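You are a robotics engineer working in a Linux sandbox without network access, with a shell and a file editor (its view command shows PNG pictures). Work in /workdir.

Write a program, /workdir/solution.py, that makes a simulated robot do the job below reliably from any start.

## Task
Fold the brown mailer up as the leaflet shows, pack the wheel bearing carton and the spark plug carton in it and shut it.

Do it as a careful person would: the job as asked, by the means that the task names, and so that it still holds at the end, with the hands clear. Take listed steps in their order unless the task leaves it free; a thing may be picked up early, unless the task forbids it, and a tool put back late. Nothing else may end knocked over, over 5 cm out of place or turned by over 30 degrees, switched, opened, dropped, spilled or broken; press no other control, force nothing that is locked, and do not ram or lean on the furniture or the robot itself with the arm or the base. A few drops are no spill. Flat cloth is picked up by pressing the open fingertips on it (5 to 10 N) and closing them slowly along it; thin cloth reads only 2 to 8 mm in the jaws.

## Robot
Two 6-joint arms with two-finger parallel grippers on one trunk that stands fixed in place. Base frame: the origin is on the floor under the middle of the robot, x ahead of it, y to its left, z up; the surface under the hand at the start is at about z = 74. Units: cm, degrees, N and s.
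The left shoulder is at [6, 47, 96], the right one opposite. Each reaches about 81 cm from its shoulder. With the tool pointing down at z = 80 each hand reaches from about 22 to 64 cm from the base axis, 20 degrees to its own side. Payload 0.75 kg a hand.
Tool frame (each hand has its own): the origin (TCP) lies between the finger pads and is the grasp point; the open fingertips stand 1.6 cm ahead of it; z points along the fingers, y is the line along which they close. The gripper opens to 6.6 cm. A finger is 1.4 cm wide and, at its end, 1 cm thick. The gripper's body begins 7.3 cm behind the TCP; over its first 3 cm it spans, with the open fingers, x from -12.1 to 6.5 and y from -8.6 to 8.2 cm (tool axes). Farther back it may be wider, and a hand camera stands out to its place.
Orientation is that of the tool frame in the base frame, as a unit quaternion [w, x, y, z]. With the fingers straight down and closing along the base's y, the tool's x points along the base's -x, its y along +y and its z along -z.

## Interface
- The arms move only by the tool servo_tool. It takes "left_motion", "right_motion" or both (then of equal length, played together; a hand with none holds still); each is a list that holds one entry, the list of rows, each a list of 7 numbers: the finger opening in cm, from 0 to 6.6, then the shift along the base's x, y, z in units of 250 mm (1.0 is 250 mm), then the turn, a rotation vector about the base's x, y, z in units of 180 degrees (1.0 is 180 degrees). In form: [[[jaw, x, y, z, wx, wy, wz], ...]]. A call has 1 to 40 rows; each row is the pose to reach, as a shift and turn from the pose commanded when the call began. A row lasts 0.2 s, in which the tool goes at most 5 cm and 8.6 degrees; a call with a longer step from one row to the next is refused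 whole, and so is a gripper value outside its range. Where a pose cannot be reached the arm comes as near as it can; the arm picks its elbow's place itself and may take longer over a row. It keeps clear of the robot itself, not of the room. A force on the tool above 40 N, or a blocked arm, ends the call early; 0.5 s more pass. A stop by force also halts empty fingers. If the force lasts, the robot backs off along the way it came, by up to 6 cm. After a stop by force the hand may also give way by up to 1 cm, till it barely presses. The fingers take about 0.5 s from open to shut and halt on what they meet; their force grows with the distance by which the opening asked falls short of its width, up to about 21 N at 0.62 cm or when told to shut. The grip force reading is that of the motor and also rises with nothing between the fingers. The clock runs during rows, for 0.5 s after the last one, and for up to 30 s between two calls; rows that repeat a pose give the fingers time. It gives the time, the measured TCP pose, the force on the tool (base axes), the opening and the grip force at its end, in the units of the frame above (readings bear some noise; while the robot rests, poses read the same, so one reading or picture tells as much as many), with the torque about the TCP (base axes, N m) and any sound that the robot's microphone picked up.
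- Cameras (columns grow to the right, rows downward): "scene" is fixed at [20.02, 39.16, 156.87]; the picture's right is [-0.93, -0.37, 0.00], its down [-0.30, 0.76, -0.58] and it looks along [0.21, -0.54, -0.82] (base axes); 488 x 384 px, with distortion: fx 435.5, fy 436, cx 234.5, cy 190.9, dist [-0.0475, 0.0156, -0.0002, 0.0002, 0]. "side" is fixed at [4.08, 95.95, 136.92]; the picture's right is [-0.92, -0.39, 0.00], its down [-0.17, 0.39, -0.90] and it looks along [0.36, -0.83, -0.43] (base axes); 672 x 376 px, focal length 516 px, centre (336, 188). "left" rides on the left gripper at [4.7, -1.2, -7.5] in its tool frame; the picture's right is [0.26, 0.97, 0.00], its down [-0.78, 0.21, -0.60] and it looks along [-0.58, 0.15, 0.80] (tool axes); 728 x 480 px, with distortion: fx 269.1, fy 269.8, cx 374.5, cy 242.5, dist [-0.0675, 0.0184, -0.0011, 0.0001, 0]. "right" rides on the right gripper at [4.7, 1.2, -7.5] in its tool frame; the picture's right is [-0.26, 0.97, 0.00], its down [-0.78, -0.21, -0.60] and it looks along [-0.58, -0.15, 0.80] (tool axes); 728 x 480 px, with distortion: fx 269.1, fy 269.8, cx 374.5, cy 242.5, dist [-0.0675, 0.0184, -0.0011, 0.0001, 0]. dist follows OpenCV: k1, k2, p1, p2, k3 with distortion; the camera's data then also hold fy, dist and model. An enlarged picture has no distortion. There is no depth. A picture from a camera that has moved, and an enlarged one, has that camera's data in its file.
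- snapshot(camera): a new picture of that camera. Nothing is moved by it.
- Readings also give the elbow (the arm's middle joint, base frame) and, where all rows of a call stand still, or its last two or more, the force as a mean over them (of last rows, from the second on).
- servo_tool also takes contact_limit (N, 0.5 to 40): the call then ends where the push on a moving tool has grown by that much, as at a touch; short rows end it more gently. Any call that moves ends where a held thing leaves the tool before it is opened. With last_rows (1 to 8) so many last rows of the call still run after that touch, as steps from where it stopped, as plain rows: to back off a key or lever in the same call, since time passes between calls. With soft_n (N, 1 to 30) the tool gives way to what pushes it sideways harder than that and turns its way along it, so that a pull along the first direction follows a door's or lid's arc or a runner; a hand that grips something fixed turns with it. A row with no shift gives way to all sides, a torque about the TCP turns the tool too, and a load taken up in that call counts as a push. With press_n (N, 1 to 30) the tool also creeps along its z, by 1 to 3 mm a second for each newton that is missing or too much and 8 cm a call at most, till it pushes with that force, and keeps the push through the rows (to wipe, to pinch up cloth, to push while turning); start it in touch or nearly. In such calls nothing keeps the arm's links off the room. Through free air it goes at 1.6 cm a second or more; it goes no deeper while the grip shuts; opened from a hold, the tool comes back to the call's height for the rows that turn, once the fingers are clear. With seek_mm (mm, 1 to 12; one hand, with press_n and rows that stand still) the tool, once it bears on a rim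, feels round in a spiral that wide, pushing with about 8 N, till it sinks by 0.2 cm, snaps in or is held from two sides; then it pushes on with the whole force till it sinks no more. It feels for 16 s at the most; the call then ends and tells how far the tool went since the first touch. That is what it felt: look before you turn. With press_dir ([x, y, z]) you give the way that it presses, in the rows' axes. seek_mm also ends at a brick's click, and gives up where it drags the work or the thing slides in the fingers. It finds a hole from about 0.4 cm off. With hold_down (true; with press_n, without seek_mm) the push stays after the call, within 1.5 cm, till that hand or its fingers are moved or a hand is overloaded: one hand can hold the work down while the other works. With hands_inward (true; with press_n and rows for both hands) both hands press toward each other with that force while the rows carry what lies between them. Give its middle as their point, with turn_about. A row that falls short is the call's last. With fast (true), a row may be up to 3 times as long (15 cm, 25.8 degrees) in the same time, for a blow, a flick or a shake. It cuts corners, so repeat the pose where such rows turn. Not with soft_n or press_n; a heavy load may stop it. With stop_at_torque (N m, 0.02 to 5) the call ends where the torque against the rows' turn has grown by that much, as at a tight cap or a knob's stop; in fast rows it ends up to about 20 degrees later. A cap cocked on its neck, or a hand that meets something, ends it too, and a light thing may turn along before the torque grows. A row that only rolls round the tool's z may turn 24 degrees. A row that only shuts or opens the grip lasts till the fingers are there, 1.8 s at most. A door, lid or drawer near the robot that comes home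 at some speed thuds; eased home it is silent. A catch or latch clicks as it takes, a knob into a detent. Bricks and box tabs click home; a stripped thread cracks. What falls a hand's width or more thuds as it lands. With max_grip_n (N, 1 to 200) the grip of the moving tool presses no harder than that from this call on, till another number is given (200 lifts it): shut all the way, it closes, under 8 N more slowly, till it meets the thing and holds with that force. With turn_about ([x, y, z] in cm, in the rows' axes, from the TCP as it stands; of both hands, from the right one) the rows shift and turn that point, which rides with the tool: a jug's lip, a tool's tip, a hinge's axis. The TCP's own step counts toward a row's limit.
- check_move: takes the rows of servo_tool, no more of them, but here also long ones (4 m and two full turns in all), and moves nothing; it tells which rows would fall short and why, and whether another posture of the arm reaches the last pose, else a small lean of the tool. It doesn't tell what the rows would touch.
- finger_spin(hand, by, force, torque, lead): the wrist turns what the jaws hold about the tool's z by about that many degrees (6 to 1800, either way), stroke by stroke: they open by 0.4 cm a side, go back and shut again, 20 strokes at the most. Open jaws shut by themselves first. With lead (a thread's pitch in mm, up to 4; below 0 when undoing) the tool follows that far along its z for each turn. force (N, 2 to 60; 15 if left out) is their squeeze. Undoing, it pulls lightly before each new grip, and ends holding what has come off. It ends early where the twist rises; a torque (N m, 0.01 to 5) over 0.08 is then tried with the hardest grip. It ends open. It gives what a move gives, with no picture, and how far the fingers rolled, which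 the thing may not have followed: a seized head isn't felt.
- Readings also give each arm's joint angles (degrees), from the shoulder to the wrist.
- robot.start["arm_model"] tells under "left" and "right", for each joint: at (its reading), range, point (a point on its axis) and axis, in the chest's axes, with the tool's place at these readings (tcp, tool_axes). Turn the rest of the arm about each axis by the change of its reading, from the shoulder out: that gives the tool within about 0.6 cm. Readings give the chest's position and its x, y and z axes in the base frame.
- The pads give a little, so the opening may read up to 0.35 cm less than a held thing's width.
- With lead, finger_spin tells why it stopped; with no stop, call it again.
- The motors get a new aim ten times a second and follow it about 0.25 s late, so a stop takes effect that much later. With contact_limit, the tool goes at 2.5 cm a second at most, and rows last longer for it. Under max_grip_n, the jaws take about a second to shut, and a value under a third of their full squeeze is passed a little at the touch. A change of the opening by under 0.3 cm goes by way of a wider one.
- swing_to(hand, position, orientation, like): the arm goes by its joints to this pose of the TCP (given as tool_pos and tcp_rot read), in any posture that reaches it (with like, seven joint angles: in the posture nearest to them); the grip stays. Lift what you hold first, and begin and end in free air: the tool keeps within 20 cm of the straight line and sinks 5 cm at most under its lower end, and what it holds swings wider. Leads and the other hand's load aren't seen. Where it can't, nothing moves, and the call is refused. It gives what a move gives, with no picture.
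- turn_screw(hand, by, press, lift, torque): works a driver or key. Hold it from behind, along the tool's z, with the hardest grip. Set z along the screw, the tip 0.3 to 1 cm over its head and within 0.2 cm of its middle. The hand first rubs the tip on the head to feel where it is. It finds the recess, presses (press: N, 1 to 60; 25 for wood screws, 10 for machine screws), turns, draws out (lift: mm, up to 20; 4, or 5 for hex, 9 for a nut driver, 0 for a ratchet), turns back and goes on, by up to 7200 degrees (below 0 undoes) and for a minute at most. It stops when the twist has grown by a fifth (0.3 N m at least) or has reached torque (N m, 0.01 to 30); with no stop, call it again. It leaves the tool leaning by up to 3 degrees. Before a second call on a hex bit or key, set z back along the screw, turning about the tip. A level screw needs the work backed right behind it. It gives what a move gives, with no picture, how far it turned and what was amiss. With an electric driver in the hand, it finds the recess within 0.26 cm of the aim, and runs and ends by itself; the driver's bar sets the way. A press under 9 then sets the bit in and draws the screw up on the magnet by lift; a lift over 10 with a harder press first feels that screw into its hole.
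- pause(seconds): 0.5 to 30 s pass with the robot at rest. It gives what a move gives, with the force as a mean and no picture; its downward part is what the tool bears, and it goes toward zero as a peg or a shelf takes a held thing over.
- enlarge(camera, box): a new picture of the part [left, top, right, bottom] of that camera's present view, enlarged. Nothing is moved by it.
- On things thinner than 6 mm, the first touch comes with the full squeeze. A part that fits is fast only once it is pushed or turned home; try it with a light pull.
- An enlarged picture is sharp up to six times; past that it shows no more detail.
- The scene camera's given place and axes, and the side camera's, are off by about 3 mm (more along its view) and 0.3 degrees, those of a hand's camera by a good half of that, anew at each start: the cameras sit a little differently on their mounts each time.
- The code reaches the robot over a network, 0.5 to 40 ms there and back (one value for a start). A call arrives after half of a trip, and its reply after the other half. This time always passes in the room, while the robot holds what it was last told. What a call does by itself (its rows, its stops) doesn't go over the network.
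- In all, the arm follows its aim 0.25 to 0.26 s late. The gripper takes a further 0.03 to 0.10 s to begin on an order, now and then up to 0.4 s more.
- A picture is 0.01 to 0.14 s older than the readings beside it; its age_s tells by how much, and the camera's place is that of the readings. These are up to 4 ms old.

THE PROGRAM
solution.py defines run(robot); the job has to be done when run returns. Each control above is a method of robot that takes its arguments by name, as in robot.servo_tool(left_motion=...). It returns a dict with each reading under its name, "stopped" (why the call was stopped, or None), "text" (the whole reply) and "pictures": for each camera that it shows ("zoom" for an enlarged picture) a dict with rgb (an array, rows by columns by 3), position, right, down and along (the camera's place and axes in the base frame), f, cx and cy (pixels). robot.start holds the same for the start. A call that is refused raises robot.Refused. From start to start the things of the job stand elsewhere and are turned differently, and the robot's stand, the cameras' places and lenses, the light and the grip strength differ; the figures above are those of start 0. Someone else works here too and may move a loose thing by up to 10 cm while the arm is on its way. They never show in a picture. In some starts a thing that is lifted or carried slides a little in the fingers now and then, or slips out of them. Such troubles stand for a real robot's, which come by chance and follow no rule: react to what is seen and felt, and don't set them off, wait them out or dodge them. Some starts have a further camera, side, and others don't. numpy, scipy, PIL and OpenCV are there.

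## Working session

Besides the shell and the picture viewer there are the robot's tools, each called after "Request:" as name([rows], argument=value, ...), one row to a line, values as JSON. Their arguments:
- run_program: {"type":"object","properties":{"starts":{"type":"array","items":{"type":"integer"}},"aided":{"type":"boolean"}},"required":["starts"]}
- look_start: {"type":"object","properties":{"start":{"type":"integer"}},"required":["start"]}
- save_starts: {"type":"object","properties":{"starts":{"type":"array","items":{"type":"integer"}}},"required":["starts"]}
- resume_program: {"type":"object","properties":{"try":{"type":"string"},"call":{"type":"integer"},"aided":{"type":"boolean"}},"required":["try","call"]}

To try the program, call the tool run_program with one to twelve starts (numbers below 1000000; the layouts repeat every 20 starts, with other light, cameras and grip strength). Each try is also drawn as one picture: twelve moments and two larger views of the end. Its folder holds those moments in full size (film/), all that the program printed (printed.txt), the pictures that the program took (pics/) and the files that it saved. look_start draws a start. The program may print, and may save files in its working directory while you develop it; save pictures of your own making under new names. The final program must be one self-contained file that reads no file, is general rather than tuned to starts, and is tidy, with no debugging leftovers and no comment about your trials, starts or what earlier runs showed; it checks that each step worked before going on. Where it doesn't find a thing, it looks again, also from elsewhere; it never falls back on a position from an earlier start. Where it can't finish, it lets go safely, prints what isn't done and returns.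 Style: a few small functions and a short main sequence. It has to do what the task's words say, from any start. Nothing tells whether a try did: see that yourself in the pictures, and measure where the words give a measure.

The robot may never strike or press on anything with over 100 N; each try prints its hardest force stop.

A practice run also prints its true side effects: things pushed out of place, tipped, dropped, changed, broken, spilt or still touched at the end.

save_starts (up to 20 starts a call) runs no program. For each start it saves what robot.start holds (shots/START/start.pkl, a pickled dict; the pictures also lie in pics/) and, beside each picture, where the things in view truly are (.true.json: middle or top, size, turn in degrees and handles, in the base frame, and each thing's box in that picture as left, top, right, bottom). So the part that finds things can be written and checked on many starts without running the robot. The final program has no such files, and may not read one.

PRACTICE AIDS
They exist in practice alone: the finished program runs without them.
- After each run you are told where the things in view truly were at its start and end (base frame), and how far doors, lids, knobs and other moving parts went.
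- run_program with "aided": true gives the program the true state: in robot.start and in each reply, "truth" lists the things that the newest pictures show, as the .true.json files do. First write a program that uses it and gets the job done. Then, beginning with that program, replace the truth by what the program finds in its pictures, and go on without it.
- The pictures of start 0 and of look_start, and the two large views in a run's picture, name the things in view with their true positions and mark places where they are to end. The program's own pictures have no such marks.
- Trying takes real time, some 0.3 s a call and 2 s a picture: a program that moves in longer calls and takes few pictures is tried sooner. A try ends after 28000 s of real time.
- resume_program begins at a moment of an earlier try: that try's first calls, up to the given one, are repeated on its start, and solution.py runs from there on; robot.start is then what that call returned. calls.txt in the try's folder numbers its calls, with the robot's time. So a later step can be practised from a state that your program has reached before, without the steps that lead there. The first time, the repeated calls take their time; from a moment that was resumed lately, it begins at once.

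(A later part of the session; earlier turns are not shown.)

```bash
cd /workdir && cat src/c_motion.py src/d_things.py src/f_main.py; cat dev2/noside.py dev2/aided.py dev2/hooks.py
```

```text
# Moving

def subdivide(paths, step, turn):
    """Paths of (point, axes, jaw), cut alike into rows no longer than step and turn."""
    rows = [[] for _ in paths]
    for legs in zip(*(zip(path, path[1:]) for path in paths)):
        moves = [(b[0] - a[0], rotvec(b[1] @ a[1].T)) for a, b in legs]
        n = int(max(max(norm(shift) / step, norm(spin) / turn) for shift, spin in moves)) + 1
        for row, (a, b), (shift, spin) in zip(rows, legs, moves):
            row += [(a[0] + t * shift, rot(t * spin) @ a[1], b[2]) for t in np.arange(1, n + 1) / n]
    return rows


def bulge(R, direction=UP):
    """How far the shut fingertips stand out from their middle in a direction."""
    return .6 * abs(direction @ R[:, 0]) + .9 * abs(direction @ R[:, 1])


class Arm:
    """One arm. It makes up for its joints' errors, sag and friction, so that the fingertips go where they are told."""

    def __init__(self, cell, hand):
        self.cell, self.hand, self.slack, self.height = cell, hand, np.zeros(6), 0
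        self.aside, self.load = A([35, 21 * SIDE[hand], TABLE + 22]), None
        self.command, self.jaw = reading(cell.reply, hand), np.clip(cell.reply[hand + '_opening'], 0, 6.6)
        self.read(1)
        self.reset()

    def reset(self):
        """Plan on from where the arm is."""
        self.goal, self.aim = self.pose(), self.joints

    def pose(self):
        """Where the fingertips truly are."""
        p, R = forward(self.hand, self.joints + self.cell.cal[self.hand])
        return p + self.height * UP, R

    def friction(self, q):
        """Per joint, how far friction and weight keep it from its command."""
        out = norm((chain(self.hand, q)[2] - shoulder(self.hand))[:2])
        return A([.2, .34 + .019 * out, .42, .18, .3, .22]), A([0, .06 + .0305 * out, .27, 0, 0, 0])

    def command_for(self, q, slack):
        """The pose to command for joint angles q; slack (-1 to 1) is the way each joint last moved."""
        play, sag = self.friction(q)
        return forward(self.hand, q + play * slack - sag)

    def read(self, trust):
        """Take in the last reply; the motors' torques tell where the command lies."""
        reply, hand = self.cell.reply, self.hand
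        self.joints, self.opening = inverse(hand, *reading(reply, hand)), reply[hand + '_opening']
        base, elbow, wrist, axes, _ = chain(hand, self.joints)
        levers = (wrist - A([base, base, elbow, wrist, wrist, wrist])) / 100
        torque = ((np.cross(levers, reply[hand + '_force']) + reply[hand + '_torque']) * axes).sum(1)
        slack = self.slack.copy()
        slack[[1, 2, 4]] = (A([.8, .1, 0]) - torque[[1, 2, 4]]) / [2 * self.friction(self.joints)[0][1], 1.3, .29]
        (p, R), (p0, R0) = self.command_for(self.joints, slack), self.command
        self.command = p0 + trust * (p - p0), rot(trust * rotvec(R @ R0.T)) @ R0

    def complete(self, poses, length):
        """The path from the present goal on; what a pose leaves out stays as it is."""
        path = [(*self.goal, self.jaw)]
        for pose in poses:
            pose = pose if isinstance(pose, tuple) else (pose,)
            path.append(tuple(old if new is None else new for old, new in zip(path[-1], (*pose, None, None))))
        return path + path[-1:] * (length + 1 - len(path))

    def commands(self, plan, fine):
        """The commands that lead along a plan; a fine move first takes up the joints' friction."""
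        commands = []
        for p, R, jaw in plan:
            q = inverse(self.hand, p - self.height * UP, R) - self.cell.cal[self.hand]
            slack = np.clip(self.slack + (q - self.aim) / .05, -1, 1)
            if fine and not commands:
                commands.append((*self.command_for(self.aim, .85 * slack + .15 * self.slack), jaw))
            commands.append((*self.command_for(q, slack), jaw))
            self.slack, self.aim = slack, q
        return commands

    def row(self, p, R, jaw):
        """A commanded pose as a row of servo_tool."""
        p0, R0 = self.command
        shift = p - p0 - TIP * (R - R0)[:, 2]
        return [float(np.clip(jaw, 0, 6.6)), *(shift / 25).tolist(), *(rotvec(R @ R0.T) / 180).tolist()]

    def go(self, *poses, **options):
        self.cell.move({self: poses}, **options)

    def work(self, *poses, step=.5, **options):
        """Move slowly, in touch with something."""
        self.go(*poses, step=step, touching=True, **options)

    def grip(self, jaw):
        self.work((None, None, jaw), (None, None, jaw))

    def reach(self, *pose, step=1):
        """Go to a pose close by, and correct until the fingertips are there."""
        self.go(pose, step=step)
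        for _ in range(3):
            if norm(self.goal[0] - self.pose()[0]) > .1:
                self.go(self.goal)

    def travel(self, p, R, jaw, over=0):
        """Go to a pose through free air, at least over cm above the table, turning the way the joints turn."""
        (start, R0), floor = self.goal, TABLE + over
        start, end = (np.r_[point[:2], max(point[2], floor)] for point in (start, p))
        q0, q1 = inverse(self.hand, start, R0), inverse(self.hand, end, R)
        parts = np.linspace(0, 1, int(abs(q1 - q0).max() / 25) + 2)[1:]
        way = [(start + t * (end - start), forward(self.hand, q0 + t * (q1 - q0))[1], jaw) for t in parts]
        self.go(start, *way, (p, R), step=3.5, turn=8)

    def touch(self, p, depth):
        """From 3 cm above, press on a point of the table or the card."""
        for height in (1.6, .7):
            self.go(p + height * UP, step=.7)
        self.work(p - depth * UP, step=.4)

    def withdraw(self, length, jaw=3):
        """Open, and back off along the fingers."""
        p, R = self.goal
        self.go((p, R, jaw), (p, R, jaw), p - length * R[:, 2])

    def turn_aside(self, R, jaw):
        """Take on other axes at the waiting place, where the hand has room to turn."""
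        if norm(self.goal[0] - self.aside) > .1:
            self.travel(self.aside, self.goal[1], self.jaw, 10)
        if norm(rotvec(R @ self.goal[1].T)) > 1:
            self.travel(self.aside, R, jaw)

    def watch(self):
        """Wait at the side, with the camera on the mailer."""
        self.turn_aside(rx(-24 * SIDE[self.hand]) @ frame(-UP, [0, SIDE[self.hand], 0]), 6.6)


class Cell:
    """The robot's arms and cameras."""

    def __init__(self, robot):
        self.robot, self.reply, self.cal, self.clicks = robot, robot.start, new_calibration(), 0
        self.fixed = {name: picture for name, picture in robot.start['pictures'].items() if name not in SIDE}
        self.left, self.right = Arm(self, 'left'), Arm(self, 'right')
        self.arm = {-1: self.left, 1: self.right}

    def call(self, control, **arguments):
        """Use one of the robot's controls, keep its readings and count the clicks heard."""
        try:
            self.reply = {**self.reply, **getattr(self.robot, control)(**arguments)}
        except self.robot.Refused as refusal:
            raise Failed(f'{control} was refused: {refusal}') from refusal
        self.clicks += any(line.startswith('heard') and 'click' in line for line in self.reply['text'].splitlines())
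        return self.reply

    def move(self, paths, step=2, turn=6.5, touching=False, **options):
        """Play the arms' paths together. Card that slips between touching fingers does not end the move."""
        length = max(map(len, paths.values()))
        plans = subdivide([arm.complete(poses, length) for arm, poses in paths.items()], step, turn)
        pending = [arm.commands(plan, step < 1) for arm, plan in zip(paths, plans)]
        while pending[0]:
            pending = subdivide([[(*arm.command, arm.jaw), *rest] for arm, rest in zip(paths, pending)], 4.7, 8.4)
            motions = {arm.hand + '_motion': [[arm.row(*pose) for pose in rest[:40]]] for arm, rest in zip(paths, pending)}
            reply = self.call('servo_tool', **motions, **options)
            slip = touching and re.search(r'row (\d+).*held thing left', reply['stopped'] or '')
            done = int(slip[1]) if slip else 40
            lost = bool(reply['stopped']) or 'short by' in reply['text']
            for arm, rest, plan in zip(paths, pending, plans):
                arm.command, arm.jaw, arm.goal = rest[:done][-1][:2], rest[:done][-1][2], plan[-1][:2]
                arm.slack = arm.slack * (not lost)
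                arm.read(1 if lost else 0 if touching else .5)
                if reply['stopped'] and not slip:
                    arm.reset()
                elif lost or not touching:
                    arm.aim = arm.joints
            if reply['stopped'] and not slip:
                raise Failed(reply['stopped'])
            pending = [rest[done:] for rest in pending]

    def wait(self, seconds):
        self.call('pause', seconds=seconds)

    def view(self, camera, point=None, radius=25):
        """A new picture; that of a fixed camera is enlarged round a point, if one is given."""
        if camera in SIDE or point is None:
            return View(camera, self.call('snapshot', camera=camera)['pictures'][camera], self.reply, self.cal)
        whole = View(camera, self.fixed[camera], self.reply, self.cal)
        size = A(whole.rgb.shape[1::-1])
        half = size / 2 * min(1, 2 * radius / whole.pixel_size(point) / size[1])
        middle = np.clip(whole.project(point), half, size - half)
        box = np.r_[middle - half, middle + half].astype(int).tolist()
        return View(camera, self.call('enlarge', camera=camera, box=box)['pictures']['zoom'], self.reply, self.cal)

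    def views(self, point=None, radius=25, hands=SIDE):
        return [self.view(camera, point, radius) for camera in (*self.fixed, *hands)]


# The things

HOME, HEADING = A([35.2, 0, TABLE]), -90    # where both hands reach all of the flat blank
CARTONS = {'wheel bearing carton': ((4.3, 4.3, 1.6), blueness), 'spark plug carton': ((8.8, 2.2, 2.0), redness)}


class Mailer:
    """Where the mailer is, how far its creases are bent, and the side of the hand that holds it (0: none)."""

    def __init__(self, cell):
        self.cell, self.state, self.holder, self.clicks_before = cell, {}, 0, {}

    def __getitem__(self, key):
        return self.state[key]

    def way(self, *direction):
        """A direction in mailer coordinates, in the room."""
        return rz(self['yaw']) @ unit(direction)

    def at(self, u, v, z=0):
        """A point in mailer coordinates, in the room."""
        return A([self['x'], self['y'], TABLE]) + rz(self['yaw']) @ [u, v, z]

    def panel(self, name, **angles):
        """A panel's transform, with some creases at other angles."""
        return place({**self.state, **angles})[name]

    def holds(self, point):
        return point is not None and (abs((point - self.at(0, 0)) @ rz(self['yaw'])) < [8.5, 5.5, 3]).all()

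    def look(self, changes=()):
        """Measure the state anew, given what is expected to have changed; returns how far the mailer had moved."""
        self.state.update(changes)
        hands, flat = [hand for s, hand in HAND.items() if s != self.holder], self['back'] < 30
        before = A([self.at(-9, 0), self.at(9, 0)])
        self.measure(self.cell.views(self.at(0, 3.5, 0 if flat else 7), 27 if flat else 21, hands), changes)
        return norm(A([self.at(-9, 0), self.at(9, 0)]) - before).max()

    def look_around(self):
        """Measure the whole state anew, from several places if need be; both hands must be free."""
        views = []
        for shift in ([0, 0, 0], [9, 0, 2], [-7, 0, 2]):
            for arm in self.cell.arm.values():
                arm.go(arm.aside + shift, step=3)
            views += self.cell.views()
            with suppress(Failed):
                return self.measure(views, CREASES)
            if self['back'] < 30:
                self.state.update({key: value for key, value in find_blank(views)[0].items() if key not in CREASES})
        self.measure(views, CREASES)

    def measure(self, views, changed):
        state, agreement = measure(views, self.state, self.cell.cal, changed)
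        if agreement < .55:
            raise Failed('the mailer is not seen well enough')
        self.state = state

    def require(self, name, low, high=180):
        if not low <= self[name] <= high:
            raise Failed(f'the {name} crease stands at {self[name]:.0f} degrees')


# The job

def put_back(arm):
    """Return a held carton to where it was picked up."""
    _, p, R = arm.load
    arm.travel(A([31, -28, TABLE + 8]), arm.goal[1], 0, 9)
    arm.travel(p + 3 * UP, R, 0, 5)
    set_down(arm, p, 2)


def stand_clear(arm, height):
    """Open the fingers, rise to a height above the table and go to the side."""
    if norm(arm.goal[0] - arm.aside) > .1:
        arm.withdraw(6, min(arm.opening + 2.5, 6.6))
        arm.go(np.maximum(arm.goal[0], [-np.inf, -np.inf, TABLE + height]), max_grip_n=200)
    arm.watch()


def let_go(cell, box):
    """Free both hands and look at what there is."""
    for arm in cell.arm.values():
        if arm.load and arm.opening > 1.5:
            with suppress(Failed):
                put_back(arm)
        for _ in range(3):
            with suppress(Failed):
                stand_clear(arm, 22 if box.state.get('back', 0) > 30 else 10)
                break
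    box.holder, cell.right.load = 0, None
    if box.state:
        with suppress(Failed):
            box.look_around()


def describe(step, *arguments):
    return ' '.join([step.__name__.replace('_', ' '), *map(str, arguments)])


STEPS = [(survey,), *((set_aside, name) for name in CARTONS), (align, .8),
         (raise_front,), (raise_back,), *((fold_ear, s, f) for s in (1, -1) for f in (-1, 1)),
         (raise_side, -1), (roll_side, -1), (raise_side, 1), (roll_side, 1),
         *((pack, name) for name in CARTONS),
         (fold_tuck, -1), (fold_wing, -1), (fold_wing, 1), (shut,)]


def run(robot):
    cell = Cell(robot)
    box = Mailer(cell)
    for number, (step, *arguments) in enumerate(STEPS):
        for _ in range(5):
            try:
                step(cell, box, *arguments)
                break
            except Failed as trouble:
                print(f'{describe(step, *arguments)}: {trouble}')
                let_go(cell, box)
        else:
            print('Not done:', ', '.join(describe(*rest) for rest in STEPS[number:]))
            return
    print('The mailer is packed and shut.')
_init = Cell.__init__
def init(self, robot):
    _init(self, robot); self.fixed.pop('side', None)
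Cell.__init__ = init



# ---- development hooks
import pickle, base64, time
from scipy.optimize import least_squares
np.set_printoptions(precision=2, suppress=True, linewidth=250)
TRUE_NAMES = {'front wall': 'front', 'back wall': 'back', 'lid': 'lid', 'tuck flap': 'tuck'}
MID = {'front': (0, -4.6), 'back': (0, 4.6), 'lid': (0, 10.5), 'tuck': (0, 19.46)}
for s, k in HAND.items():
    TRUE_NAMES.update({f'{k} {a}': f'{k} {b}' for a, b in (('outer wall', 'outer'), ('wall top', 'top'), ('inner wall', 'inner'), ('front ear', 'front ear'), ('back ear', 'back ear'), ('lid wing', 'wing'))})
    MID.update({k + ' outer': (8.58 * s, 0), k + ' top': (14.47 * s, 0), k + ' inner': (14.96 * s, 0), k + ' front ear': (8.34 * s, -7.59), k + ' back ear': (8.34 * s, 7.6), k + ' wing': (7.77 * s, 14.88)})
def short(k): return ''.join(w[0].upper() if w in SIDE else w[:1] if len(k.split()) == 3 else w[:3] for w in k.split()) if ' ' in k else k
def true_state(tr, prior):
    st = dict(prior); piv = []; fresh = set()
    if 'brown mailer' in tr:
        m = tr['brown mailer']; st.update(x=m['centre'][0], y=m['centre'][1], yaw=prior['yaw'] + wrap(m['yaw'] - prior['yaw']))
    for n, t in tr.items():
        k = TRUE_NAMES.get(n[13:])
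        if k: st[k] = t['now']; piv.append((k, t['pivot'])); fresh.add(k)
    def f(x):
        M = place({**st, 'x': x[0], 'y': x[1], 'yaw': x[2]})
        return np.r_[x[0] - st['x'], x[1] - st['y'], (x[2] - st['yaw']) * .1, np.ravel([apply(M[k], [*MID[k], 0])[:2] - p[:2] for k, p in piv])]
    x = least_squares(f, [st['x'], st['y'], st['yaw']], loss='cauchy', f_scale=.1).x
    st.update(x=x[0], y=x[1], yaw=x[2]); return st, fresh
class D: cell = box = None; truth = {}; pics = 0; calls = 0; log = []; views = []; step = ''; shown = {}; offset = np.zeros(3); allt = {}; AIDED = True; RESUME = None; STOP = 99
def report(*a): print('  #', *[round(x, 2) if isinstance(x, float) else x for x in a])
_call = Cell.call
def call(self, control, **kw):
    D.cell = self; D.calls += 1
    r = _call(self, control, **kw); D.truth.update(t := {t['name']: t for t in r.get('truth', [])}); D.allt.update(t)
    if control in ('snapshot', 'enlarge'):
        pic = r['pictures']['zoom' if control == 'enlarge' else kw['camera']]
        D.views.append((kw['camera'], D.pics, {k: v for k, v in pic.items() if k != 'rgb'}, {k: v for k, v in r.items() if k not in ('text', 'pictures', 'truth')})); D.pics += 1
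    else:
        odd = [l[:260] for l in r['text'].split('\n') if l.strip() and not l.startswith(('t:', 'left_', 'right_', 'chest', 'truth', 'stops so far')) and 'joints allow a turn' not in l]
        if odd: print('  TEXT t%.0f' % r['t'], odd)
    return r
Cell.call = call
def show(tag, st, more=''):
    ch = {k: v for k, v in st.items() if abs(v - D.shown.get(k, 0)) > (.3 if k in 'xy' else 1.9 if k == 'yaw' else 4)}; D.shown.update(ch); c = D.cell
    arms = ' '.join('%s%.1f/%.0fN/j%.1f' % (a.hand[0], norm(a.goal[0] - a.pose()[0]), norm(c.reply[a.hand + '_force']), a.opening) for a in c.arm.values() if norm(a.goal[0] - a.aside) > .1)
    print(f"  {tag} t{c.reply['t']:.0f} [{arms}]", ' '.join(f'{short(k)}={v:.1f}' if k in 'xy' else f'{short(k)}={v:.0f}' for k, v in ch.items()), more)
def record(kind, **kw):
    D.log.append(dict(kind=kind, step=D.step, t=D.cell.reply['t'], views=D.views, cal=dict(D.cell.cal), holder=D.box.holder, cartons={k: v for k, v in D.allt.items() if k in CARTONS}, **kw)); D.views = []
def peek(tag, picture=True):
    if not D.AIDED: return show(tag, {})
    D.truth = {}; D.views = []
    if picture:
        for cam in D.cell.fixed: D.cell.view(cam, D.box.at(0, 2, 5), 14)
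    else: D.cell.view('right')
    st, fresh = true_state(D.truth, D.box.state); show('.' + tag, {k: st[k] for k in (*fresh, 'x', 'y', 'yaw')})
    record('peek', tag=tag, true=st, fresh=fresh)
_measure = Mailer.measure
def logged_measure(self, views, changed):
    expected = dict(self.state); t0 = time.process_time()
    st, ag = measure(views, self.state, self.cell.cal, changed); t0 = time.process_time() - t0
    true, fresh, err = {}, (), ''
    if D.AIDED:
        true, fresh = true_state(D.truth, st); e = {k: st[k] - true[k] for k in st}; e['x'] -= D.offset[0]; e['y'] -= D.offset[1]
        err = ' '.join(['e%.1f,%.1f,%.0f' % (e['x'], e['y'], e['yaw'])] * int(np.hypot(e['x'], e['y']) > .35 or abs(e['yaw']) > 2) + ['!%s=%.0f' % (short(k), true[k]) for k in fresh if abs(e[k]) > (7 if k[-3:] not in ('top', 'ner') else 20)])
    show('look a%.0f' % (ag * 100), st, err)
    D.views = D.views[-len(views):]; record('look', expected=expected, changed=list(changed), found=dict(st), true=true, fresh=fresh); D.truth = {}
    if ag < .55: raise Failed('the mailer is not seen well enough')
    self.state = st
_find_carton = find_carton
def find_carton(views, size, tint, *a):
    c = _find_carton(views, size, tint, *a); name = [k for k, v in CARTONS.items() if v[0] == size][0]; t = D.allt.get(name)
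    if c and t: print('  carton', name[:5], c.middle[:2], 'err', c.middle[:2] - t['centre'][:2] - D.offset[:2], round(wrap(c.yaw - t['yaw'], 90 if size[0] < 5 else 180)), 'z', t['centre'][2], t.get('tilt') or '')
    else: print('  carton', name[:5], c and c.middle[:2], t and t['centre'])
    keep = D.views[-len(views):]; D.views = keep; record('cartons', name=name, found=c and tuple(c), state=dict(D.box.state)); D.views = list(keep)
    return c
_calibrate = calibrate
def calibrate(views, state, cal):
    st, ag = _calibrate(views, state, cal); record('survey', state=dict(st))
    if D.AIDED:
        true = true_state(D.allt, st)[0]; D.offset = A([st[k] - true[k] for k in ('x', 'y', 'yaw')]); print('  survey error', D.offset)
    return st, ag
_views = Cell.views
def fresh_views(self, *a, **k):
    D.truth = {}; return _views(self, *a, **k)
Cell.views = fresh_views; Mailer.measure = logged_measure
def wrap_step(i, f):
    def g(cell, box, *a):
        D.cell, D.box, D.step = cell, box, f'{f.__name__}{list(a)}'
        if D.RESUME:
            d = pickle.loads(base64.b64decode(D.RESUME))
            if i < d['next']: return
            for s, arm in cell.arm.items(): arm.__dict__.update(d['arms'][s])
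            cell.cal.update(d['cal']); cell.fixed = {k: {**v, 'rgb': np.zeros(v['rgb'], np.uint8)} for k, v in d['fixed'].items()}
            box.__dict__.update(d['box']); D.calls = d['calls']; D.offset = d['offset']; D.allt = d['allt']; D.RESUME = None
        if i >= D.STOP: return
        D.allt.update({t['name']: t for t in cell.robot.start.get('truth', []) if t['name'] not in D.allt})
        print('=====', i, D.step, 'call', D.calls, 't%.0f' % cell.reply['t'])
        try: f(cell, box, *a)
        finally: pickle.dump(D.log, open('log.pkl', 'wb'))
        pickle.dump(dict(next=i + 1, calls=D.calls, offset=D.offset, allt=D.allt, cal=cell.cal, box={k: v for k, v in box.__dict__.items() if k != 'cell'},
                         arms={s: {k: v for k, v in a.__dict__.items() if k != 'cell'} for s, a in cell.arm.items()},
                         fixed={k: {**v, 'rgb': v['rgb'].shape} for k, v in cell.fixed.items()}), open(f'mark{i + 1}.pkl', 'wb'))
    g.__name__ = f.__name__
    return g
STEPS = [(wrap_step(i, f), *a) for i, (f, *a) in enumerate(STEPS)]
_run = run
def run(robot):
    try: _run(robot)
    except Exception:
        import traceback; print(traceback.format_exc())
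    print(' \n' * 1200)
```

```bash
cd /workdir && sed -n 1,330p src/e_steps.py
```

```text
# Getting ready

def survey(cell, box):
    """Find the blank, and learn from pictures of it how far the arms and the cameras are off."""
    for arm in cell.arm.values():
        arm.watch()
    views = cell.views()
    box.state, seen = find_blank(views)
    if seen < .25:
        raise Failed('the mailer was not found')
    middle = np.clip(box.at(0, 3.5), [35, -3, TABLE], [40, 3, TABLE])
    stations = (-4, 8, 8, -8, -80), (6, 0, 9, 25, -60), (0, -5, 14, 35, 20), (7, 6, 15, 10, 80), (-5, 2, 8, 20, 100)
    for s, arm in cell.arm.items():
        for x, y, z, lean, roll in stations:
            p = middle + [x, -s * y, z]
            arm.travel(p, natural(arm.hand, p, lean) @ rz(s * roll), 6.6)
            views.append(cell.view(arm.hand))
        arm.watch()
    box.state, agreement = calibrate(views + cell.views(box.at(0, 3.5)), box.state, cell.cal)
    report('survey', seen, agreement, box.state['x'], box.state['y'], box.state['yaw'], cell.cal)  #dev
    for arm in cell.arm.values():
        arm.reset()
    if agreement < .7:
        raise Failed('the pictures of the blank do not agree')


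# The cartons

def gap(points, carton):
    """The least distance of points from a carton's footprint."""
    local = abs((points - carton.middle) @ rz(carton.yaw)) - A(carton.size) / 2
    return norm(np.maximum(local[..., :2], 0)).min()


def best_grasp(carton, others, target, choices):
    """The grasp pose and the pose that sets the carton down at target; choices are tool axes for the latter."""
    length, width, _ = carton.size
    finger = A([(x, y * side, 0) for x in (-1, 1) for y in (width / 2, width / 2 + 2.2) for side in (-1, 1)])
    ways = (range(0, 360, 90), [0], [0]) if length == width else ((0, 180), (0, -length / 4, length / 4), (0, -18, 18))
    options = []
    for axes, turn, shift, roll, height in product(choices, *ways, (.45, .9)):
        heading, yaw = rz(np.degrees(np.arctan2(-axes[0, 1], axes[1, 1]))), rz(carton.yaw + turn)
        offset = A([shift, 0, height + .7 * bulge(axes) + abs(roll) / 30])
        grasp, rest = (carton.middle + yaw @ offset, yaw @ rx(roll) @ heading.T @ axes), (target + heading @ offset, axes)
        room = min([gap(grasp[0] + finger @ yaw.T, other) for other in others] + [.6])
        effort = strain('right', *grasp, width + 2.2) + strain('right', *rest, width + 2)
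        options.append((effort + 2 * (1 + axes[2, 2]) + abs(shift) / 4 + abs(roll) / 6 + height - 20 * room, grasp, rest))
    return min(options, key=lambda option: option[0])[1:]


def look_for(cell, name):
    """The cartons that are seen from above the table's right side, the named one among them."""
    for x, y in ((42, -30), (32, -24), (50, -24), (40, -38)):
        cell.right.travel(A([x, y, TABLE + 23]), frame(-UP, [0, -1, 0]), 6.6, 23)
        views = cell.views(A([x, y + 6, TABLE]), 22, ['right'])
        cartons = {key: carton for key, looks in CARTONS.items() if (carton := find_carton(views, *looks))}
        if name in cartons:
            return cartons
    raise Failed(f'the {name} was not found')


def pick(cell, cartons, name, target, choices):
    """Grip and lift a carton; returns the pose that sets it down."""
    arm, carton = cell.right, cartons[name]
    others = [other for key, other in cartons.items() if key != name]
    for _ in range(4):
        (p, R), rest = best_grasp(carton, others, target, choices)
        arm.travel(p + 7 * UP, R, 6.6, 8)
        planned, carton = carton, find_carton(cell.views(p, 14, ['right']), *CARTONS[name], carton.middle)
        if norm(carton.middle - planned.middle) < 1.5:
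            (p, R), rest = best_grasp(carton, others, target, choices)
            arm.travel(p + 3 * UP, R, min(carton.size[1] + 2.2, 6.6))
            arm.reach(p)
            arm.load = carton.size[1], p, R
            arm.grip(0)
            arm.go(p + 3 * UP, step=.7)
            report('gripped', name, arm.opening)  #dev
            check_grip(arm)
            return rest
    raise Failed(f'the {name} keeps moving')


def check_grip(arm):
    if abs(arm.opening - arm.load[0]) > .6:
        raise Failed('the carton is not in the fingers')


def set_down(arm, p, play):
    """Lower the carton to p and open the fingers by play."""
    arm.go(p, step=.7)
    arm.grip(min(arm.load[0] + play, 6.6))
    arm.load = None


def set_aside(cell, box, name):
    """Put a carton where the mailer will not touch it."""
    arm, blank, cartons = cell.right, in_room(box.state, EDGE), look_for(cell, name)
    size = cartons[name].size
    spots = [A([x, -27, TABLE + .1]) for x in ((28, 55, 47) if size[0] < 5 else (47, 55, 29))]

    def room(spot):
        rim = A([spot + [x * size[0] / 2, y * (size[1] / 2 + 2), 0] for x in (-1, -.5, 0, .5, 1) for y in (-1, 0, 1)])
        return min([gap(blank, Carton(spot, 0, size)), 1.5] + [gap(rim, other) for key, other in cartons.items() if key != name])

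    choices = [ry(lean) @ frame(-UP, [x, 0, 0]) for lean in range(-30, 31, 10) for x in (-1, 1)]
    p, R = pick(cell, cartons, name, max(spots, key=room), choices)
    arm.travel(p + 2.5 * UP, R, 0, 3.5)
    check_grip(arm)
    set_down(arm, p, 2)
    arm.go(p + 7 * UP)
    if gap(p, look_for(cell, name)[name]) > 2:
        raise Failed(f'the {name} does not lie where it was put')


def packed(cell, box, name):
    """Whether a carton is seen inside the mailer."""
    for arm in cell.arm.values():
        arm.watch()
    return box.holds(spot_carton(cell.views(box.at(0, 0), 14), *CARTONS[name]))


def pack(cell, box, name):
    """Set a carton into the mailer, with the hand leaning clear of the open lid."""
    arm, long = cell.right, CARTONS[name][0][0] > 5
    centre(cell, box)
    if packed(cell, box, name):
        return
    u, v, z, turn, tilt = (-2.4, 1.7, 2.1, 4, [29, 0, 0]) if long else (4.2, -.6, 1.1, 0, [0, -18, 0])
    R = rz(turn) @ (frame(box.way(-.15, 0, -1), box.way(1, 0, 0)) if long else frame(box.way(0, .2, -1), box.way(0, 1, 0)))
    p, R = pick(cell, look_for(cell, name), name, box.at(u, v, z), [R])
    R, before = rot(rz(box['yaw']) @ tilt) @ R, box.panel('base')
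    arm.go(A([arm.goal[0][0], -28, TABLE + 5]), A([31, -28, TABLE + 5]), step=3)
    arm.travel(box.at(22, -6, 8.5), R, 0)
    if box.look() > 4:
        raise Failed('the mailer has been moved')
    shift = box.panel('base') @ np.linalg.inv(before)
    p, R = apply(shift, p), shift[:3, :3] @ R
    above = p + (7.4 - z) * UP - box.way(0, 1, 0) * (2.6 if long else 1.2)
    arm.go((above, R))
    check_grip(arm)
    set_down(arm, p, .5)
    peek('placed')  #dev
    arm.go(above, above + box.way(1, -.3, .3) * 14, step=1.5)
    arm.watch()
    box.look()
    if not packed(cell, box, name):
        raise Failed(f'the {name} is not in the mailer')


# The flat blank

def hold(arm, box, u, v, depth, R, over=5):
    """Press the card on the table with the shut fingertips."""
    for _ in range(3):
        arm.travel(box.at(u, v, 3.5), R, 0, over)
        if box.look() < 1:
            return arm.touch(box.at(u, v, THICK + bulge(R)), depth)
    raise Failed('the mailer keeps moving')


def drag_plan(box, turn):
    """For each hand, the fingertip's poses that drag the blank to the middle and turn it."""
    start, end = box.at(0, 3.5, THICK), HOME + [3.5, 0, THICK]
    panel, spots = map(A, zip(*[(i, [*(.5 * A(corner) + (np.min(outline, 0) + np.max(outline, 0)) / 4), 0])
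                                for i, (name, (*_, outline)) in enumerate(PANELS.items()) if 'top' not in name
                                for corner in outline[::2]]))
    spots = [spot * [1, 1, 0] + start[2] * UP for spot in in_room(box.state, spots, panel) if spot[2] < TABLE + .3]
    tracks = [A([start + t * (end - start) + rz(turn * t) @ (spot - start) for t in np.linspace(0, 1, 7)]) for spot in spots]

    def way(hand, track):
        axes = [natural(hand, p, np.interp(norm((p - shoulder(hand))[:2]), (48, 62), (0, 16))) for p in track]
        poses = [(p + bulge(R) * UP, R, 0) for p, R in zip(track, axes)]
        astray = max(abs(track[:, 1]).max() - 19, 26 - track[:, 0].min(), 0)
        return track, poses, max(strain(hand, p, R) for p, R, _ in poses) + astray

    def cost(pair):
        (left, _, a), (right, _, b) = pair
        return a + b + 3 * max(24 - (left - right)[:, 1].min(), 0) + .01 * norm(left[3] + right[3] - 2 * end)

    return [poses for _, poses, _ in min(product(*([way(hand, track) for track in tracks] for hand in SIDE)), key=cost)]


def align(cell, box, tolerance=2):
    """Drag the blank with two fingertips until it lies square before the robot, the lid away from it."""
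    def raised(poses, height):
        return {arm: [(p + height * UP, R, 0) for p, R, _ in way[poses]] for arm, way in zip(cell.arm.values(), ways)}

    box.look()
    for _ in range(14):
        turn = wrap(HEADING - box['yaw'])
        if abs(turn) < 4 * tolerance and norm(box.at(0, 0) - HOME) < tolerance:
            return
        turn /= abs(turn) // 45 + 1
        ways = drag_plan(box, turn)
        cell.move(raised(slice(1), 4 + 4 * (box['front'] > 20)), step=3.5)
        if box.look() > 1:
            continue
        cell.move(raised(slice(1), 1), step=.7)
        cell.move(raised(slice(1), -.65), step=.5, touching=True)
        for arm, way in zip(cell.arm.values(), ways):
            arm.height = np.clip(arm.height + way[0][0][2] - arm.pose()[0][2], -.5, .5)
        cell.move(raised(slice(None), -.65), step=.8, touching=True)
        cell.move(raised(slice(6, 7), 8))
        x, y, _ = HOME + [3.5, 0, 0] - 3.5 * rz(turn) @ box.way(0, 1, 0)
        box.look({'x': x, 'y': y, 'yaw': box['yaw'] + turn})
        report('heights', cell.left.height, cell.right.height)  #dev
    raise Failed('the blank does not follow the fingers')


def scoop(hinge, out, axes, angle, radius, tilt, jaw):
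    """The pose whose outer finger lies against a flap that is raised by angle about hinge."""
    (c, s), turn = cs(angle), rot(np.cross(UP, out) * tilt)
    return hinge + radius * (c * out + s * UP) + (s * THICK * out - jaw * turn @ out) / 2, turn @ axes, jaw


def bend_handle(cell, box):
    """Bend the lid's right wing up a little: it is the only handle that the flat blank offers."""
    arm = cell.right
    hold(cell.left, box, -7, 15.5, 1.1, natural('left', box.at(-7, 15.5), 24))
    axes = rot(box.way(1, 0, 0) * 6) @ frame(-UP, box.way(0, -1, 0))
    box.look()
    for squeeze, z in zip((.7, .9, .6, .8) * 2, (.07, .07, -.05, -.05, .17, .07, -.15, .07)):
        edge = partial(scoop, box.at(7.77, 15.8, z), box.way(1, 0, 0), axes)
        p, R, _ = edge(0, 5.65, 3, 6.6)
        arm.travel(p + 3 * UP, R, 6.6, 5)
        arm.touch(p, .15)
        arm.work(*[edge(-2.2, 5.05 - squeeze, 3, 5)] * 2)
        arm.work(*[edge(angle, 5.05 - squeeze, 3 + min(angle, 50) / 4, 5) for angle in (2, 5, 9, *range(15, 86, 10))])
        p, R, _ = edge(51, 6.55, 12, 5)
        arm.go((p, R), (p + 5 * UP, R, 6.6))
        box.look({'right wing': 36})
        if box['right wing'] > 25:
            return
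    box.require('right wing', 25)


def handle_pose(box, back, wing, jaw, tip=0):
    """The pose that pinches the right wing, at these angles and with the blank tipped about the front crease."""
    (c, s), crease, tipping = cs(np.interp(back + tip, (10, 100), (0, 26))), box.at(0, -4.6), rot(box.way(1, 0, 0) * tip)
    T = hom(crease - tipping @ crease, tipping) @ box.panel('right wing', back=back, lid=0, **{'right wing': wing})
    return apply(T, [10.2, 15.3, 0]), T[:3, :3] @ frame([-c, -s, 0], [0, 1, 0]), jaw


def take_handle(arm, box):
    """Pinch the right wing."""
    p, R, _ = handle_pose(box, box['back'], max(box['right wing'], 45 - box['back']), 3)
    arm.travel(p - 5 * R[:, 2], R, 3, 10)
    arm.reach(p)
    arm.work((p, R, .2))


def loosen_front(cell, box):
    """Tip the blank about its front crease, so that the front wall stands off the table."""
    arm = cell.right
    if box['front'] > 6:
        return
    if box['right wing'] < 25:
        bend_handle(cell, box)
    hold(cell.left, box, 1, -6, .9, natural('left', box.at(1, -6), 15))
    take_handle(arm, box)
    arm.work(*[handle_pose(box, 0, 45, .2, tip) for tip in (*range(5, 51, 5), 40, 30, 20)], step=2)
    arm.withdraw(5)
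    cell.left.go(cell.left.goal[0] + 9 * UP, step=3)
    arm.watch()
    box.look({'front': 15})
    box.require('front', 6)


def raise_front(cell, box):
    """Scoop the front wall up, pinch it and bend it far enough to stay upright."""
    def axes(lean):
        return rot(-out * lean) @ frame(-UP, box.way(-1, 0, 0))

    def under(angle, radius, jaw):
        lean, tilt = np.interp(angle, (10, 60), (0, 15)), np.interp(angle, (0, 50), (8, 18))
        return scoop(hinge, out, axes(lean), angle, radius, tilt, jaw)

    def pinch(angle, jaw=0):
        return *scoop(hinge, out, axes(np.interp(angle, (90, 140), (15, 28))), angle, 3.8, 90 - angle, 0)[:2], jaw

    align(cell, box)
    loosen_front(cell, box)
    left, arm = cell.left, cell.right
    hold(left, box, -.5, 1, 1.1, frame(box.way(.85, 0, -1), box.way(-1, -.1, 0)), 8)
    hinge, out = box.at(4.2, -4.6, .08), box.way(0, -1, 0)
    if box['front'] < 45:
        p, R, _ = under(2.5, 6.75, 6)
        arm.travel(p + 3 * UP, R, 6, 8)
        arm.go(p, step=.7)
        arm.work(under(3.3, 5.25, 5))
        arm.work(*[under(angle, 4.65, np.interp(angle, (20, 40), (5, 3))) for angle in (10, 15, 20, 30, 40, 50, 60, 68)])
    else:
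        p, R, _ = pinch(box['front'])
        arm.travel(p - 4 * R[:, 2], R, 3, 9)
        arm.reach(p)
    arm.work(pinch(72, 1.5), pinch(72), pinch(72), step=.7)
    peek('pinched', False)  #dev
    left.go(left.goal[0] + box.way(-.5, 0, 1) * 3, box.at(-18, 0, 10))
    arm.work(*[pinch(angle) for angle in (80, 90, 100, 110, 120, 130, 141)], step=.8)
    peek('top')  #dev
    cell.wait(15)
    arm.work(*[pinch(angle) for angle in (130, 120, 105, 88)], step=1)
    arm.withdraw(5)
    for arm in cell.arm.values():
        arm.watch()
    box.look({'front': 85})
    box.require('front', 80, 96)


def against(T, u, v, R):
    """The pose with the shut fingertips on the outer face of a panel."""
    return apply(T, [u, v, 0]) - T[:3, 2] * (THICK / 2 + bulge(R, T[:3, 2])), R, 0


def raise_back(cell, box):
    """Swing the back wall up by the handle, then press it far enough to stay upright."""
    def swung(angle, jaw):
        return handle_pose(box, angle, np.interp(angle, (0, 30, 140), (45, 45, -12)), jaw)

    def pressed(angle):
        R = rot(box.way(-1, 0, 0) * 35) @ rot(box.way(0, -1, 0) * 35) @ frame(-UP, box.way(0, -1, 0))
        return against(box.panel('back', back=angle), -3, 9.6, R)

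    left, arm = cell.left, cell.right
    (align if box['back'] < 20 else centre)(cell, box)
    if box['back'] < 20 and box['right wing'] < 25:
        bend_handle(cell, box)
    hold(left, box, -1.5, -.5, .8, frame(box.way(.2, .3, -1), box.way(.4, 1, 0)), 10)
```

```bash
cd /workdir && sed -n 331,650p src/e_steps.py; cat /tmp/ns.txt | tail -40; cat odd.sh pr.sh
```

```text
    take_handle(arm, box)
    arm.work(*[swung(angle, .2) for angle in np.r_[box['back'] + 5:100:5, 100]], swung(100, 0), step=2)
    left.go(left.goal[0] + box.way(-.2, -.2, 1) * 7, box.at(-22, -4, 14))
    left.watch()
    arm.work(*[swung(angle, 0) for angle in range(105, 141, 5)], step=2)
    box.look({'back': 134, 'lid': 7, 'right wing': -11})
    box.require('back', 120)
    p, R, _ = pressed(box['back'])
    left.turn_aside(R, 0)
    left.go(box.at(-22, 9, 9), p + box.way(0, 1, .6) * 4, step=3)
    left.go(p, step=.7)
    left.work(pressed(140), pressed(148), step=.4)
    peek('both')  #dev
    arm.withdraw(6, 4)
    left.work(pressed(154), pressed(159), step=.4)
    peek('pressed')  #dev
    cell.wait(30)
    left.work(*[pressed(angle) for angle in (150, 135, 120, 105, 90, 80)], step=.6)
    left.go(box.at(-6, 8.5, 6.5), box.at(-22, 9, 10))
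    for arm in cell.arm.values():
        arm.watch()
    box.look({'back': 90, 'lid': 0, 'right wing': 0})
    box.require('back', 82, 102)


# The standing mailer

def release(cell, box):
    """Let go of the front wall."""
    if box.holder:
        arm, box.holder = cell.arm[box.holder], 0
        arm.work(arm.goal[0] + .5 * UP)
        arm.withdraw(5)
        arm.watch()
        box.look()


def clamp(cell, box, s):
    """Hold the mailer by its front wall with the hand of side s, where the other hand can work on it."""
    def pose(front):
        R = rot(box.way(1, 0, 0) * tilt) @ frame(box.way(-.53 * s, 0, -.85), box.way(-s, 0, 0))
        return apply(box.panel('front', front=front), [5 * s, -8.7, 0]), R

    if box.holder == s:
        return
    release(cell, box)
    arm, tilt = cell.arm[s], 7 if min(box['left top'], box['right top']) > 70 else 3
    arm.turn_aside(pose(90)[1], 3)
    for _ in range(3):
        p, R = pose(box['front'])
        arm.travel(p - 4 * R[:, 2], R, 3, 10)
        if box.look() < 1:
            break
    arm.reach(*pose(box['front']))
    arm.work((None, None, 0), pose(90 - tilt), step=2)
    box.holder, home, turn = s, A([37.5, -1.5 - 2.5 * s, TABLE]), rz(HEADING - box['yaw'])
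    p, R = arm.goal
    arm.work((home + turn @ (p - box.at(0, 0)), turn @ R), step=.7, turn=3)
    arm.work(arm.goal[0] - .7 * UP)
    if box.look({'x': home[0], 'y': home[1], 'yaw': HEADING, 'front': 90 - tilt}) > 1.5:
        raise Failed('the front wall is not in the fingers')


def centre(cell, box):
    """Leave the mailer standing free before the robot."""
    if norm(box.at(0, 0) - [37.5, 0, TABLE]) > 3 or abs(wrap(box['yaw'] - HEADING)) > 8:
        release(cell, box)
        clamp(cell, box, -1)
    release(cell, box)


def ear_is_in(cell, box, s, f):
    """Whether an ear stands square, seen from the waiting hand."""
    ear = EARS[s, f]
    if ear_stands_out(cell.view(HAND[s]), box.state, ear):
        box.state[ear] = min(box[ear], 45)
    return box[ear] > 70


def fold_ear(cell, box, s, f):
    """Push the front (f = -1) or back ear of a side round with a fingertip, far enough to stay square."""
    def pose(angle):
        lean, radius, z = (np.interp(angle, (30, 110), ends) for ends in ((0, 22), (3.1, 2.2), (1.9, 2.8)))
        R, (c, n) = frame(rz(-s * lean) @ box.way(-s, 0, -np.interp(angle, (0, 70), (1, .76))), -UP), cs(angle)
        behind = box.way(s * n, f * c, 0)
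        return box.at(s * (8.34 + radius * c), f * (4.6 - radius * n), z) + behind * (bulge(R, behind) + .03), R, 0

    clamp(cell, box, -s)
    arm, (p, R, _), top = cell.arm[s], pose(-30), 149 + 4 * f
    arm.turn_aside(R, 0)
    arm.travel(p + box.way(s, 0, 1) * 6, R, 0, 8)
    arm.go(p, step=1.5)
    arm.work(*[pose(angle) for angle in (*range(-10, top, 20), top)], step=.6)
    peek('ear')  #dev
    cell.wait(15)
    arm.go(pose(120), pose(85), (box.at(s * 16, 0, 7), pose(100)[1]))
    arm.watch()
    box.look({EARS[s, f]: 90})
    if not ear_is_in(cell, box, s, f):
        raise Failed(f'the {EARS[s, f]} has sprung back')


def raise_side(cell, box, s):
    """Lift the mailer a little, slip a finger under a side wall and bend it up."""
    def under(angle, radius):
        return scoop(box.at(s * 8.58, -2), box.way(s, 0, 0), frame(-UP, box.way(0, -1, 0)), angle, radius, 30, 5)

    clamp(cell, box, -s)
    for f in (-1, 1):
        if box[f'{HAND[s]} outer'] < 30 and not ear_is_in(cell, box, s, f):
            fold_ear(cell, box, s, f)
    arm, holder = cell.arm[s], cell.arm[-s]
    low, (p, R, _) = holder.goal[0], under(3.3, 14)
    arm.turn_aside(R, 5)
    arm.travel(p + 3 * UP, R, 5, 9)
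    cell.move({holder: [low + 2.7 * UP], arm: [p]}, step=.7, touching=True)
    arm.work(under(4, 11.1))
    cell.move({holder: [low], arm: [under(12, 10.6)]}, step=.5, touching=True)
    arm.work(*[under(*way) for way in ((25, 9.8), (35, 9.2), (50, 8.5), (65, 8), (85, 7.7))], step=.55)
    cell.wait(10)
    arm.go(*[under(*way) for way in ((70, 8), (45, 9), (30, 13.5), (40, 18))])
    arm.watch()
    box.look({f'{HAND[s]} outer': 46})
    box.require(f'{HAND[s]} outer', 30)


def astride(box, s, u, height, jaw, **angles):
    """The pose astride a side of the lid: its front finger at u and height before the lid's inner face."""
    T = box.panel('lid', **angles)
    return apply(T, [s * u, 15.2, height - jaw / 2]), T[:3, :3] @ frame([-.906 * s, -.423, 0], [0, -1, 0]), jaw


def straighten(cell, box, s):
    """Push the back wall upright: if it leans, its ears stand in the way of the side walls' tops."""
    arm = cell.arm[s]
    for _ in range(3):
        p, R, _ = astride(box, s, 10.5, -3.5, 0)
        arm.turn_aside(R, 0)
        arm.travel(p + box.way(s, 0, 0) * 7, R, 0, 12)
        arm.go(p, step=1.5)
        arm.work(astride(box, s, 10.5, -.6, 0, back=92, lid=0))
        peek('pushed')  #dev
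        cell.wait(3)
        arm.work((p, R), step=.25)
        peek('released')  #dev
        arm.go(p + box.way(s, 0, 0) * 7)
        arm.watch()
        box.look({'back': 87})
        if box['back'] > 84:
            return


def side_pose(box, s, u, z, tilt, jaw):
    """The pose over a side wall with the inner finger's pad at u and z."""
    c, n = cs(tilt)
    R = rot(box.way(1, 0, 0) * 12) @ frame(box.way(-s * n, 0, -c), box.way(0, 1, 0))
    return box.at(s * u, -1.5, z) + box.way(s * c, 0, -n) * jaw / 2, R, jaw


def latch(cell, box, s):
    """Pinch the doubled side wall and draw it down until its tab clicks home."""
    arm, pose, clicks = cell.arm[s], partial(side_pose, box, s), cell.clicks
    for force, depth in ((12, .6), (20, .2)):
        arm.work(*[pose(8.33, 2.4, 0, 0)] * 3, max_grip_n=200)
        with suppress(Failed):
            arm.work(*[pose(8.33, 2.4, 0, 0)] * 2, pose(8.33, depth, 0, 0), step=.3, max_grip_n=force)
        peek(f'down {force}')  #dev
        if cell.clicks > clicks:
            break
        arm.work(pose(7.2, 1, 0, 1.5), pose(7.2, 2.4, 0, 1.5))
    arm.go(pose(7, 2, 0, 3), pose(7, 8.5, 0, 3), max_grip_n=200)
    return cell.clicks > clicks


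def press_top(cell, box, s):
    """Press on the top of a side wall until its tab clicks home."""
    arm, clicks = cell.arm[s], cell.clicks
    for v in (.5, -2):
        p, R = box.at(s * 8.33, v, 6.1), rot(box.way(1, 0, 0) * 22) @ frame(-UP, box.way(0, 1, 0))
        arm.go((p + 2.5 * UP, R, 0), (p + 2.5 * UP, R, 0), p + .7 * UP)
        arm.work(p - 1.3 * UP, step=.3)
        peek('top pressed')  #dev
        arm.go(p + 2.5 * UP)
        if cell.clicks > clicks:
            return


def side_way(box, s):
    """The side_pose points that lead to the pinch, for a wall that is closed, half rolled or still straight."""
    outer, top, inner = (box[f'{HAND[s]} {name}'] for name in ('outer', 'top', 'inner'))
    if outer > 75 and top + inner > 60:
        way = [(4.25, 9, 0, 5.5), (4.25, 4.5, 0, 5.5)]
    elif top + inner > 60:
        way = [(11, 7.2, 20, 6.6), (8, 7, 23, 6.6), (6.3, 6.9, 26, 6.6), (4.8, 6.8, 26, 4.5), (4.4, 5.4, 15, 4.5)]
    else:
        way = [(19, 6, 15, 0), (15, 6, 17, 0), (11.5, 7.7, 20, 0), (8.5, 8.5, 22, 0), (7, 8.7, 24, 1.5),
               (6.3, 8.4, 25, 3), (5.4, 7.6, 26, 4.5), (4.8, 6.8, 26, 4.5), (4.4, 5.4, 15, 4.5)]
    return way + [(4.25, 4, 0, 4.5), (4.75, 3.4, 0, 4), (5.25, 3, 0, 3.5), (5.75, 2.6, 0, 3), (6.25, 2.4, 0, 2.5),
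                  (7.2, 2.4, 0, 1.5)]


def roll_side(cell, box, s):
    """Fold a side wall's top and inner wall over the ears, and latch them."""
    outer, top, inner, wing = (f'{HAND[s]} {name}' for name in ('outer', 'top', 'inner', 'wing'))
    arm, clicks = cell.arm[s], box.clicks_before.setdefault(s, cell.clicks)
    if cell.clicks == clicks or box[outer] < 80:
        clamp(cell, box, -s)
        straighten(cell, box, s)
        (p, R, jaw), *way = (side_pose(box, s, *point) for point in side_way(box, s))
        arm.turn_aside(R, jaw)
        arm.travel(p + box.way(s, 0, 1) * 4, R, jaw, 12)
        peek('before')  #dev
        arm.go(p, step=1.5)
        arm.work(*way, step=.55)
        if not latch(cell, box, s):
            press_top(cell, box, s)
        arm.go(box.at(s * 18, -5, 12))
        arm.watch()
    box.look({outer: 90, top: 90, inner: 90, 'back': 84, wing: box[wing]})
    box.require(outer, 80)
    if cell.clicks == clicks:
        raise Failed('the tab has not clicked home')


def fold_tuck(cell, box, s):
    """Pinch the tuck flap and bend it toward the mailer."""
    def pose(angle, jaw=0):
        T = box.panel('tuck', tuck=angle)
        return apply(T, [s * 4.6, 22, 0]), T[:3, :3] @ frame([-.927 * s, -.375, 0], [0, 1, 0]), jaw

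    clamp(cell, box, -s)
    arm, (p, R, _) = cell.arm[s], pose(box['tuck'])
    arm.turn_aside(R, 4)
    arm.travel(p - 6 * R[:, 2] + box.way(s, 0, 0) * 6, R, 4, 16)
    arm.go(p - 6 * R[:, 2])
    arm.reach(p)
    arm.grip(0)
    arm.work(*[pose(angle) for angle in (*np.r_[box['tuck'] + 10:100:10], 100, 85, 70, 55)], step=.7)
    arm.withdraw(7)
    arm.watch()
    box.look({'tuck': 50})
    box.require('tuck', 35)


def fold_wing(cell, box, s):
    """Push a wing round and squeeze it against the lid, far enough to stay square."""
    clamp(cell, box, -s)
    arm, pose, wing = cell.arm[s], partial(astride, box, s), f'{HAND[s]} wing'
    upright = partial(pose, back=88, lid=2)
    p, R, _ = pose(12, -3.5, 1)
    arm.turn_aside(R, 1)
    arm.travel(p + box.way(s, 0, 0) * 6, R, 1, 12)
    arm.go(p, step=1.5)
    way = [(11.6, -.5, 2), (11, 1.2, 4), (9.8, 2.4, 5.5), (8.3, 3, 6), (6.5, 3.1, 5), (5, 3, 3.8), (2.6, 2.9, 3.2),
           (2.2, 2.3, 2.4), (2.2, 2.3, 2.4)]
    arm.work(*[upright(*point) for point in way], step=.6)
    peek('squeezed')  #dev
    cell.wait(15)
    arm.go(*[upright(2.6, height, height + .4) for height in (3, 3.8, 4.6, 5.4, 6.2)], upright(16, 6.2, 6.6), step=1)
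    arm.watch()
    box.look({wing: 90})
    box.require(wing, 82)


def on_tuck(box, lid, tuck, jaw=3.9):
    """The pose with the front finger on the tuck flap and the rear one over the lid; lid counts from upright."""
    T, lean = box.panel('tuck', lid=lid + 90 - box['back'], tuck=tuck), rot(box.way(1, 0, 0) * np.interp(lid, (40, 65), (0, 16)))
    R = lean @ frame(box.way(.4, 0, -1), box.way(-1, 0, 0))
    pad = apply(T, [0, 22.45, 0]) - T[:3, 2] * (THICK / 2 + .6 * abs(T[:3, 2] @ R[:, 0]))
    return pad + lean @ box.way(0, 1, 0) * jaw / 2, R, jaw


def on_lid(box, lid, jaw=6.6):
    """The pose with the rear finger on the middle of the lid and the front one clear of the front wall."""
    p = apply(box.panel('lid', lid=lid + 90 - box['back']), [0, 15.05, -THICK / 2])
    lean = rot(box.way(1, 0, 0) * np.interp(jaw, (3.9, 5.7), (16, 0)))
    return p + .25 * UP - lean @ box.way(0, 1, 0) * jaw / 2, lean @ frame(box.way(.4, 0, -1), box.way(-1, 0, 0)), jaw


def tuck_in(cell, box):
    """Bring the lid down with the tuck flap curled behind the front wall; the other hand keeps the mailer from sliding."""
    centre(cell, box)
    left, right = cell.left, cell.right
    p, R, jaw = on_tuck(box, box['back'] + box['lid'] - 90, box['tuck'])
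    left.turn_aside(R, jaw)
    left.travel(p + 2.5 * UP, R, jaw, 22)
    left.work(*[on_tuck(box, *way) for way in ((0, 60), (2, 75), (8, 85), (20, 90), (32, 94))])
    box.look({'lid': 125 - box['back'], 'tuck': 90})
    box.require('lid', 22)
    p, R, _ = against(box.panel('back'), .5, 8.8, frame(box.way(-.7, -.25, -.67), box.way(0, 1, 0)) @ rz(-35))
    right.turn_aside(R, 0)
    right.travel(p + box.way(1, .6, .6) * 7, R, 0, 12)
    right.go(p + box.way(0, 1, 0) * 1.2, p, step=.7)
    for ways in (((36, 99), (41, 106), (46, 112)), ((53, 118), (60, 119), (66, 116))):
        left.work(*[on_tuck(box, *way) for way in ways], step=.4)
        peek(str(ways[-1]))  #dev
    left.work(*[on_lid(box, *way) for way in np.linspace((73, 3.9), (83, 6.6), 7)], step=.3)
    peek('83')  #dev
    right.go(p + box.way(0, 1, 0), p + box.way(1, .6, .6) * 7, step=1)
    right.watch()


def shut(cell, box):
    """Tuck the flap in and press the lid home."""
    left = cell.left
    if box['lid'] < 45:
        tuck_in(cell, box)
    else:
        p, R, jaw = on_lid(box, box['back'] + box['lid'] - 90)
        left.turn_aside(R, jaw)
        left.travel(p + 2 * UP, R, jaw, 12)
    left.work(on_lid(box, 90), on_lid(box, 96), step=.3)
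    peek('pressed')  #dev
    cell.wait(20)
    left.go(left.goal[0] + 4 * UP, step=.7)
    left.watch()
    cell.wait(5)
    box.look({'lid': 90, 'tuck': 90})
    box.require('lid', 82)
    box.require('tuck', 65)
== 441 seen 0.92 ag 0.98 doff 0.00 -0.00 dcal [-0.  0. -0.  0.  0. -0. -0.  0. -0.  0. -0. -0.] n=70 mean ag 0.917 e 0.03
  69 roll_side[-1] 1 5 ag0.89 e0.1 front:86>97(86)
== 443 seen 0.96 ag 0.97 doff -0.02 0.01 dcal [-0. -0.  0.  0. -0.  0.  0. -0.  0.  0. -0. -0.] n=53 mean ag 0.926 e 0.02
  29 raise_back[] 0 3 ag0.93 e0.0 Rout:0>11(0)
== 444 seen 0.90 ag 0.97 doff 0.00 -0.01 dcal [ 0.  0. -0. -0.  0. -0. -0. -0.  0.  0. -0. -0.] n=60 mean ag 0.910 e 0.05
  53 roll_side[-1] 1 1 ag0.83 e0.7
== 445 seen 0.94 ag 0.98 doff 0.03 -0.04 dcal [ 0.   0.  -0.1 -0.   0.  -0.  -0.  -0.   0.   0.  -0.  -0. ] n=52 mean ag 0.924 e 0.03
#!/bin/bash
# odd.sh runprefix : failures, odd replies, vision errors
for d in /workdir/runs/$1*; do echo "## $(basename $d)"; grep -v '^ *$' $d/printed.txt | awk '/^=====/{s=$2; next} /heard: click/{next} /^[A-Za-z]|TEXT|!|None/{print s":"$0}' | grep -v "^17:.*$2" | sed -E 's/ +/ /g; s/\[[lr][^]]*\]//; s/\[\]//' | cut -c1-${W-150} | head -${N-12}; done
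#!/bin/bash
# pr.sh runprefix : printed text without blanks
for d in /workdir/runs/$1*; do echo "######## $(basename $d)"; grep -v '^ *$' $d/printed.txt | cut -c1-${W-260}; done
```

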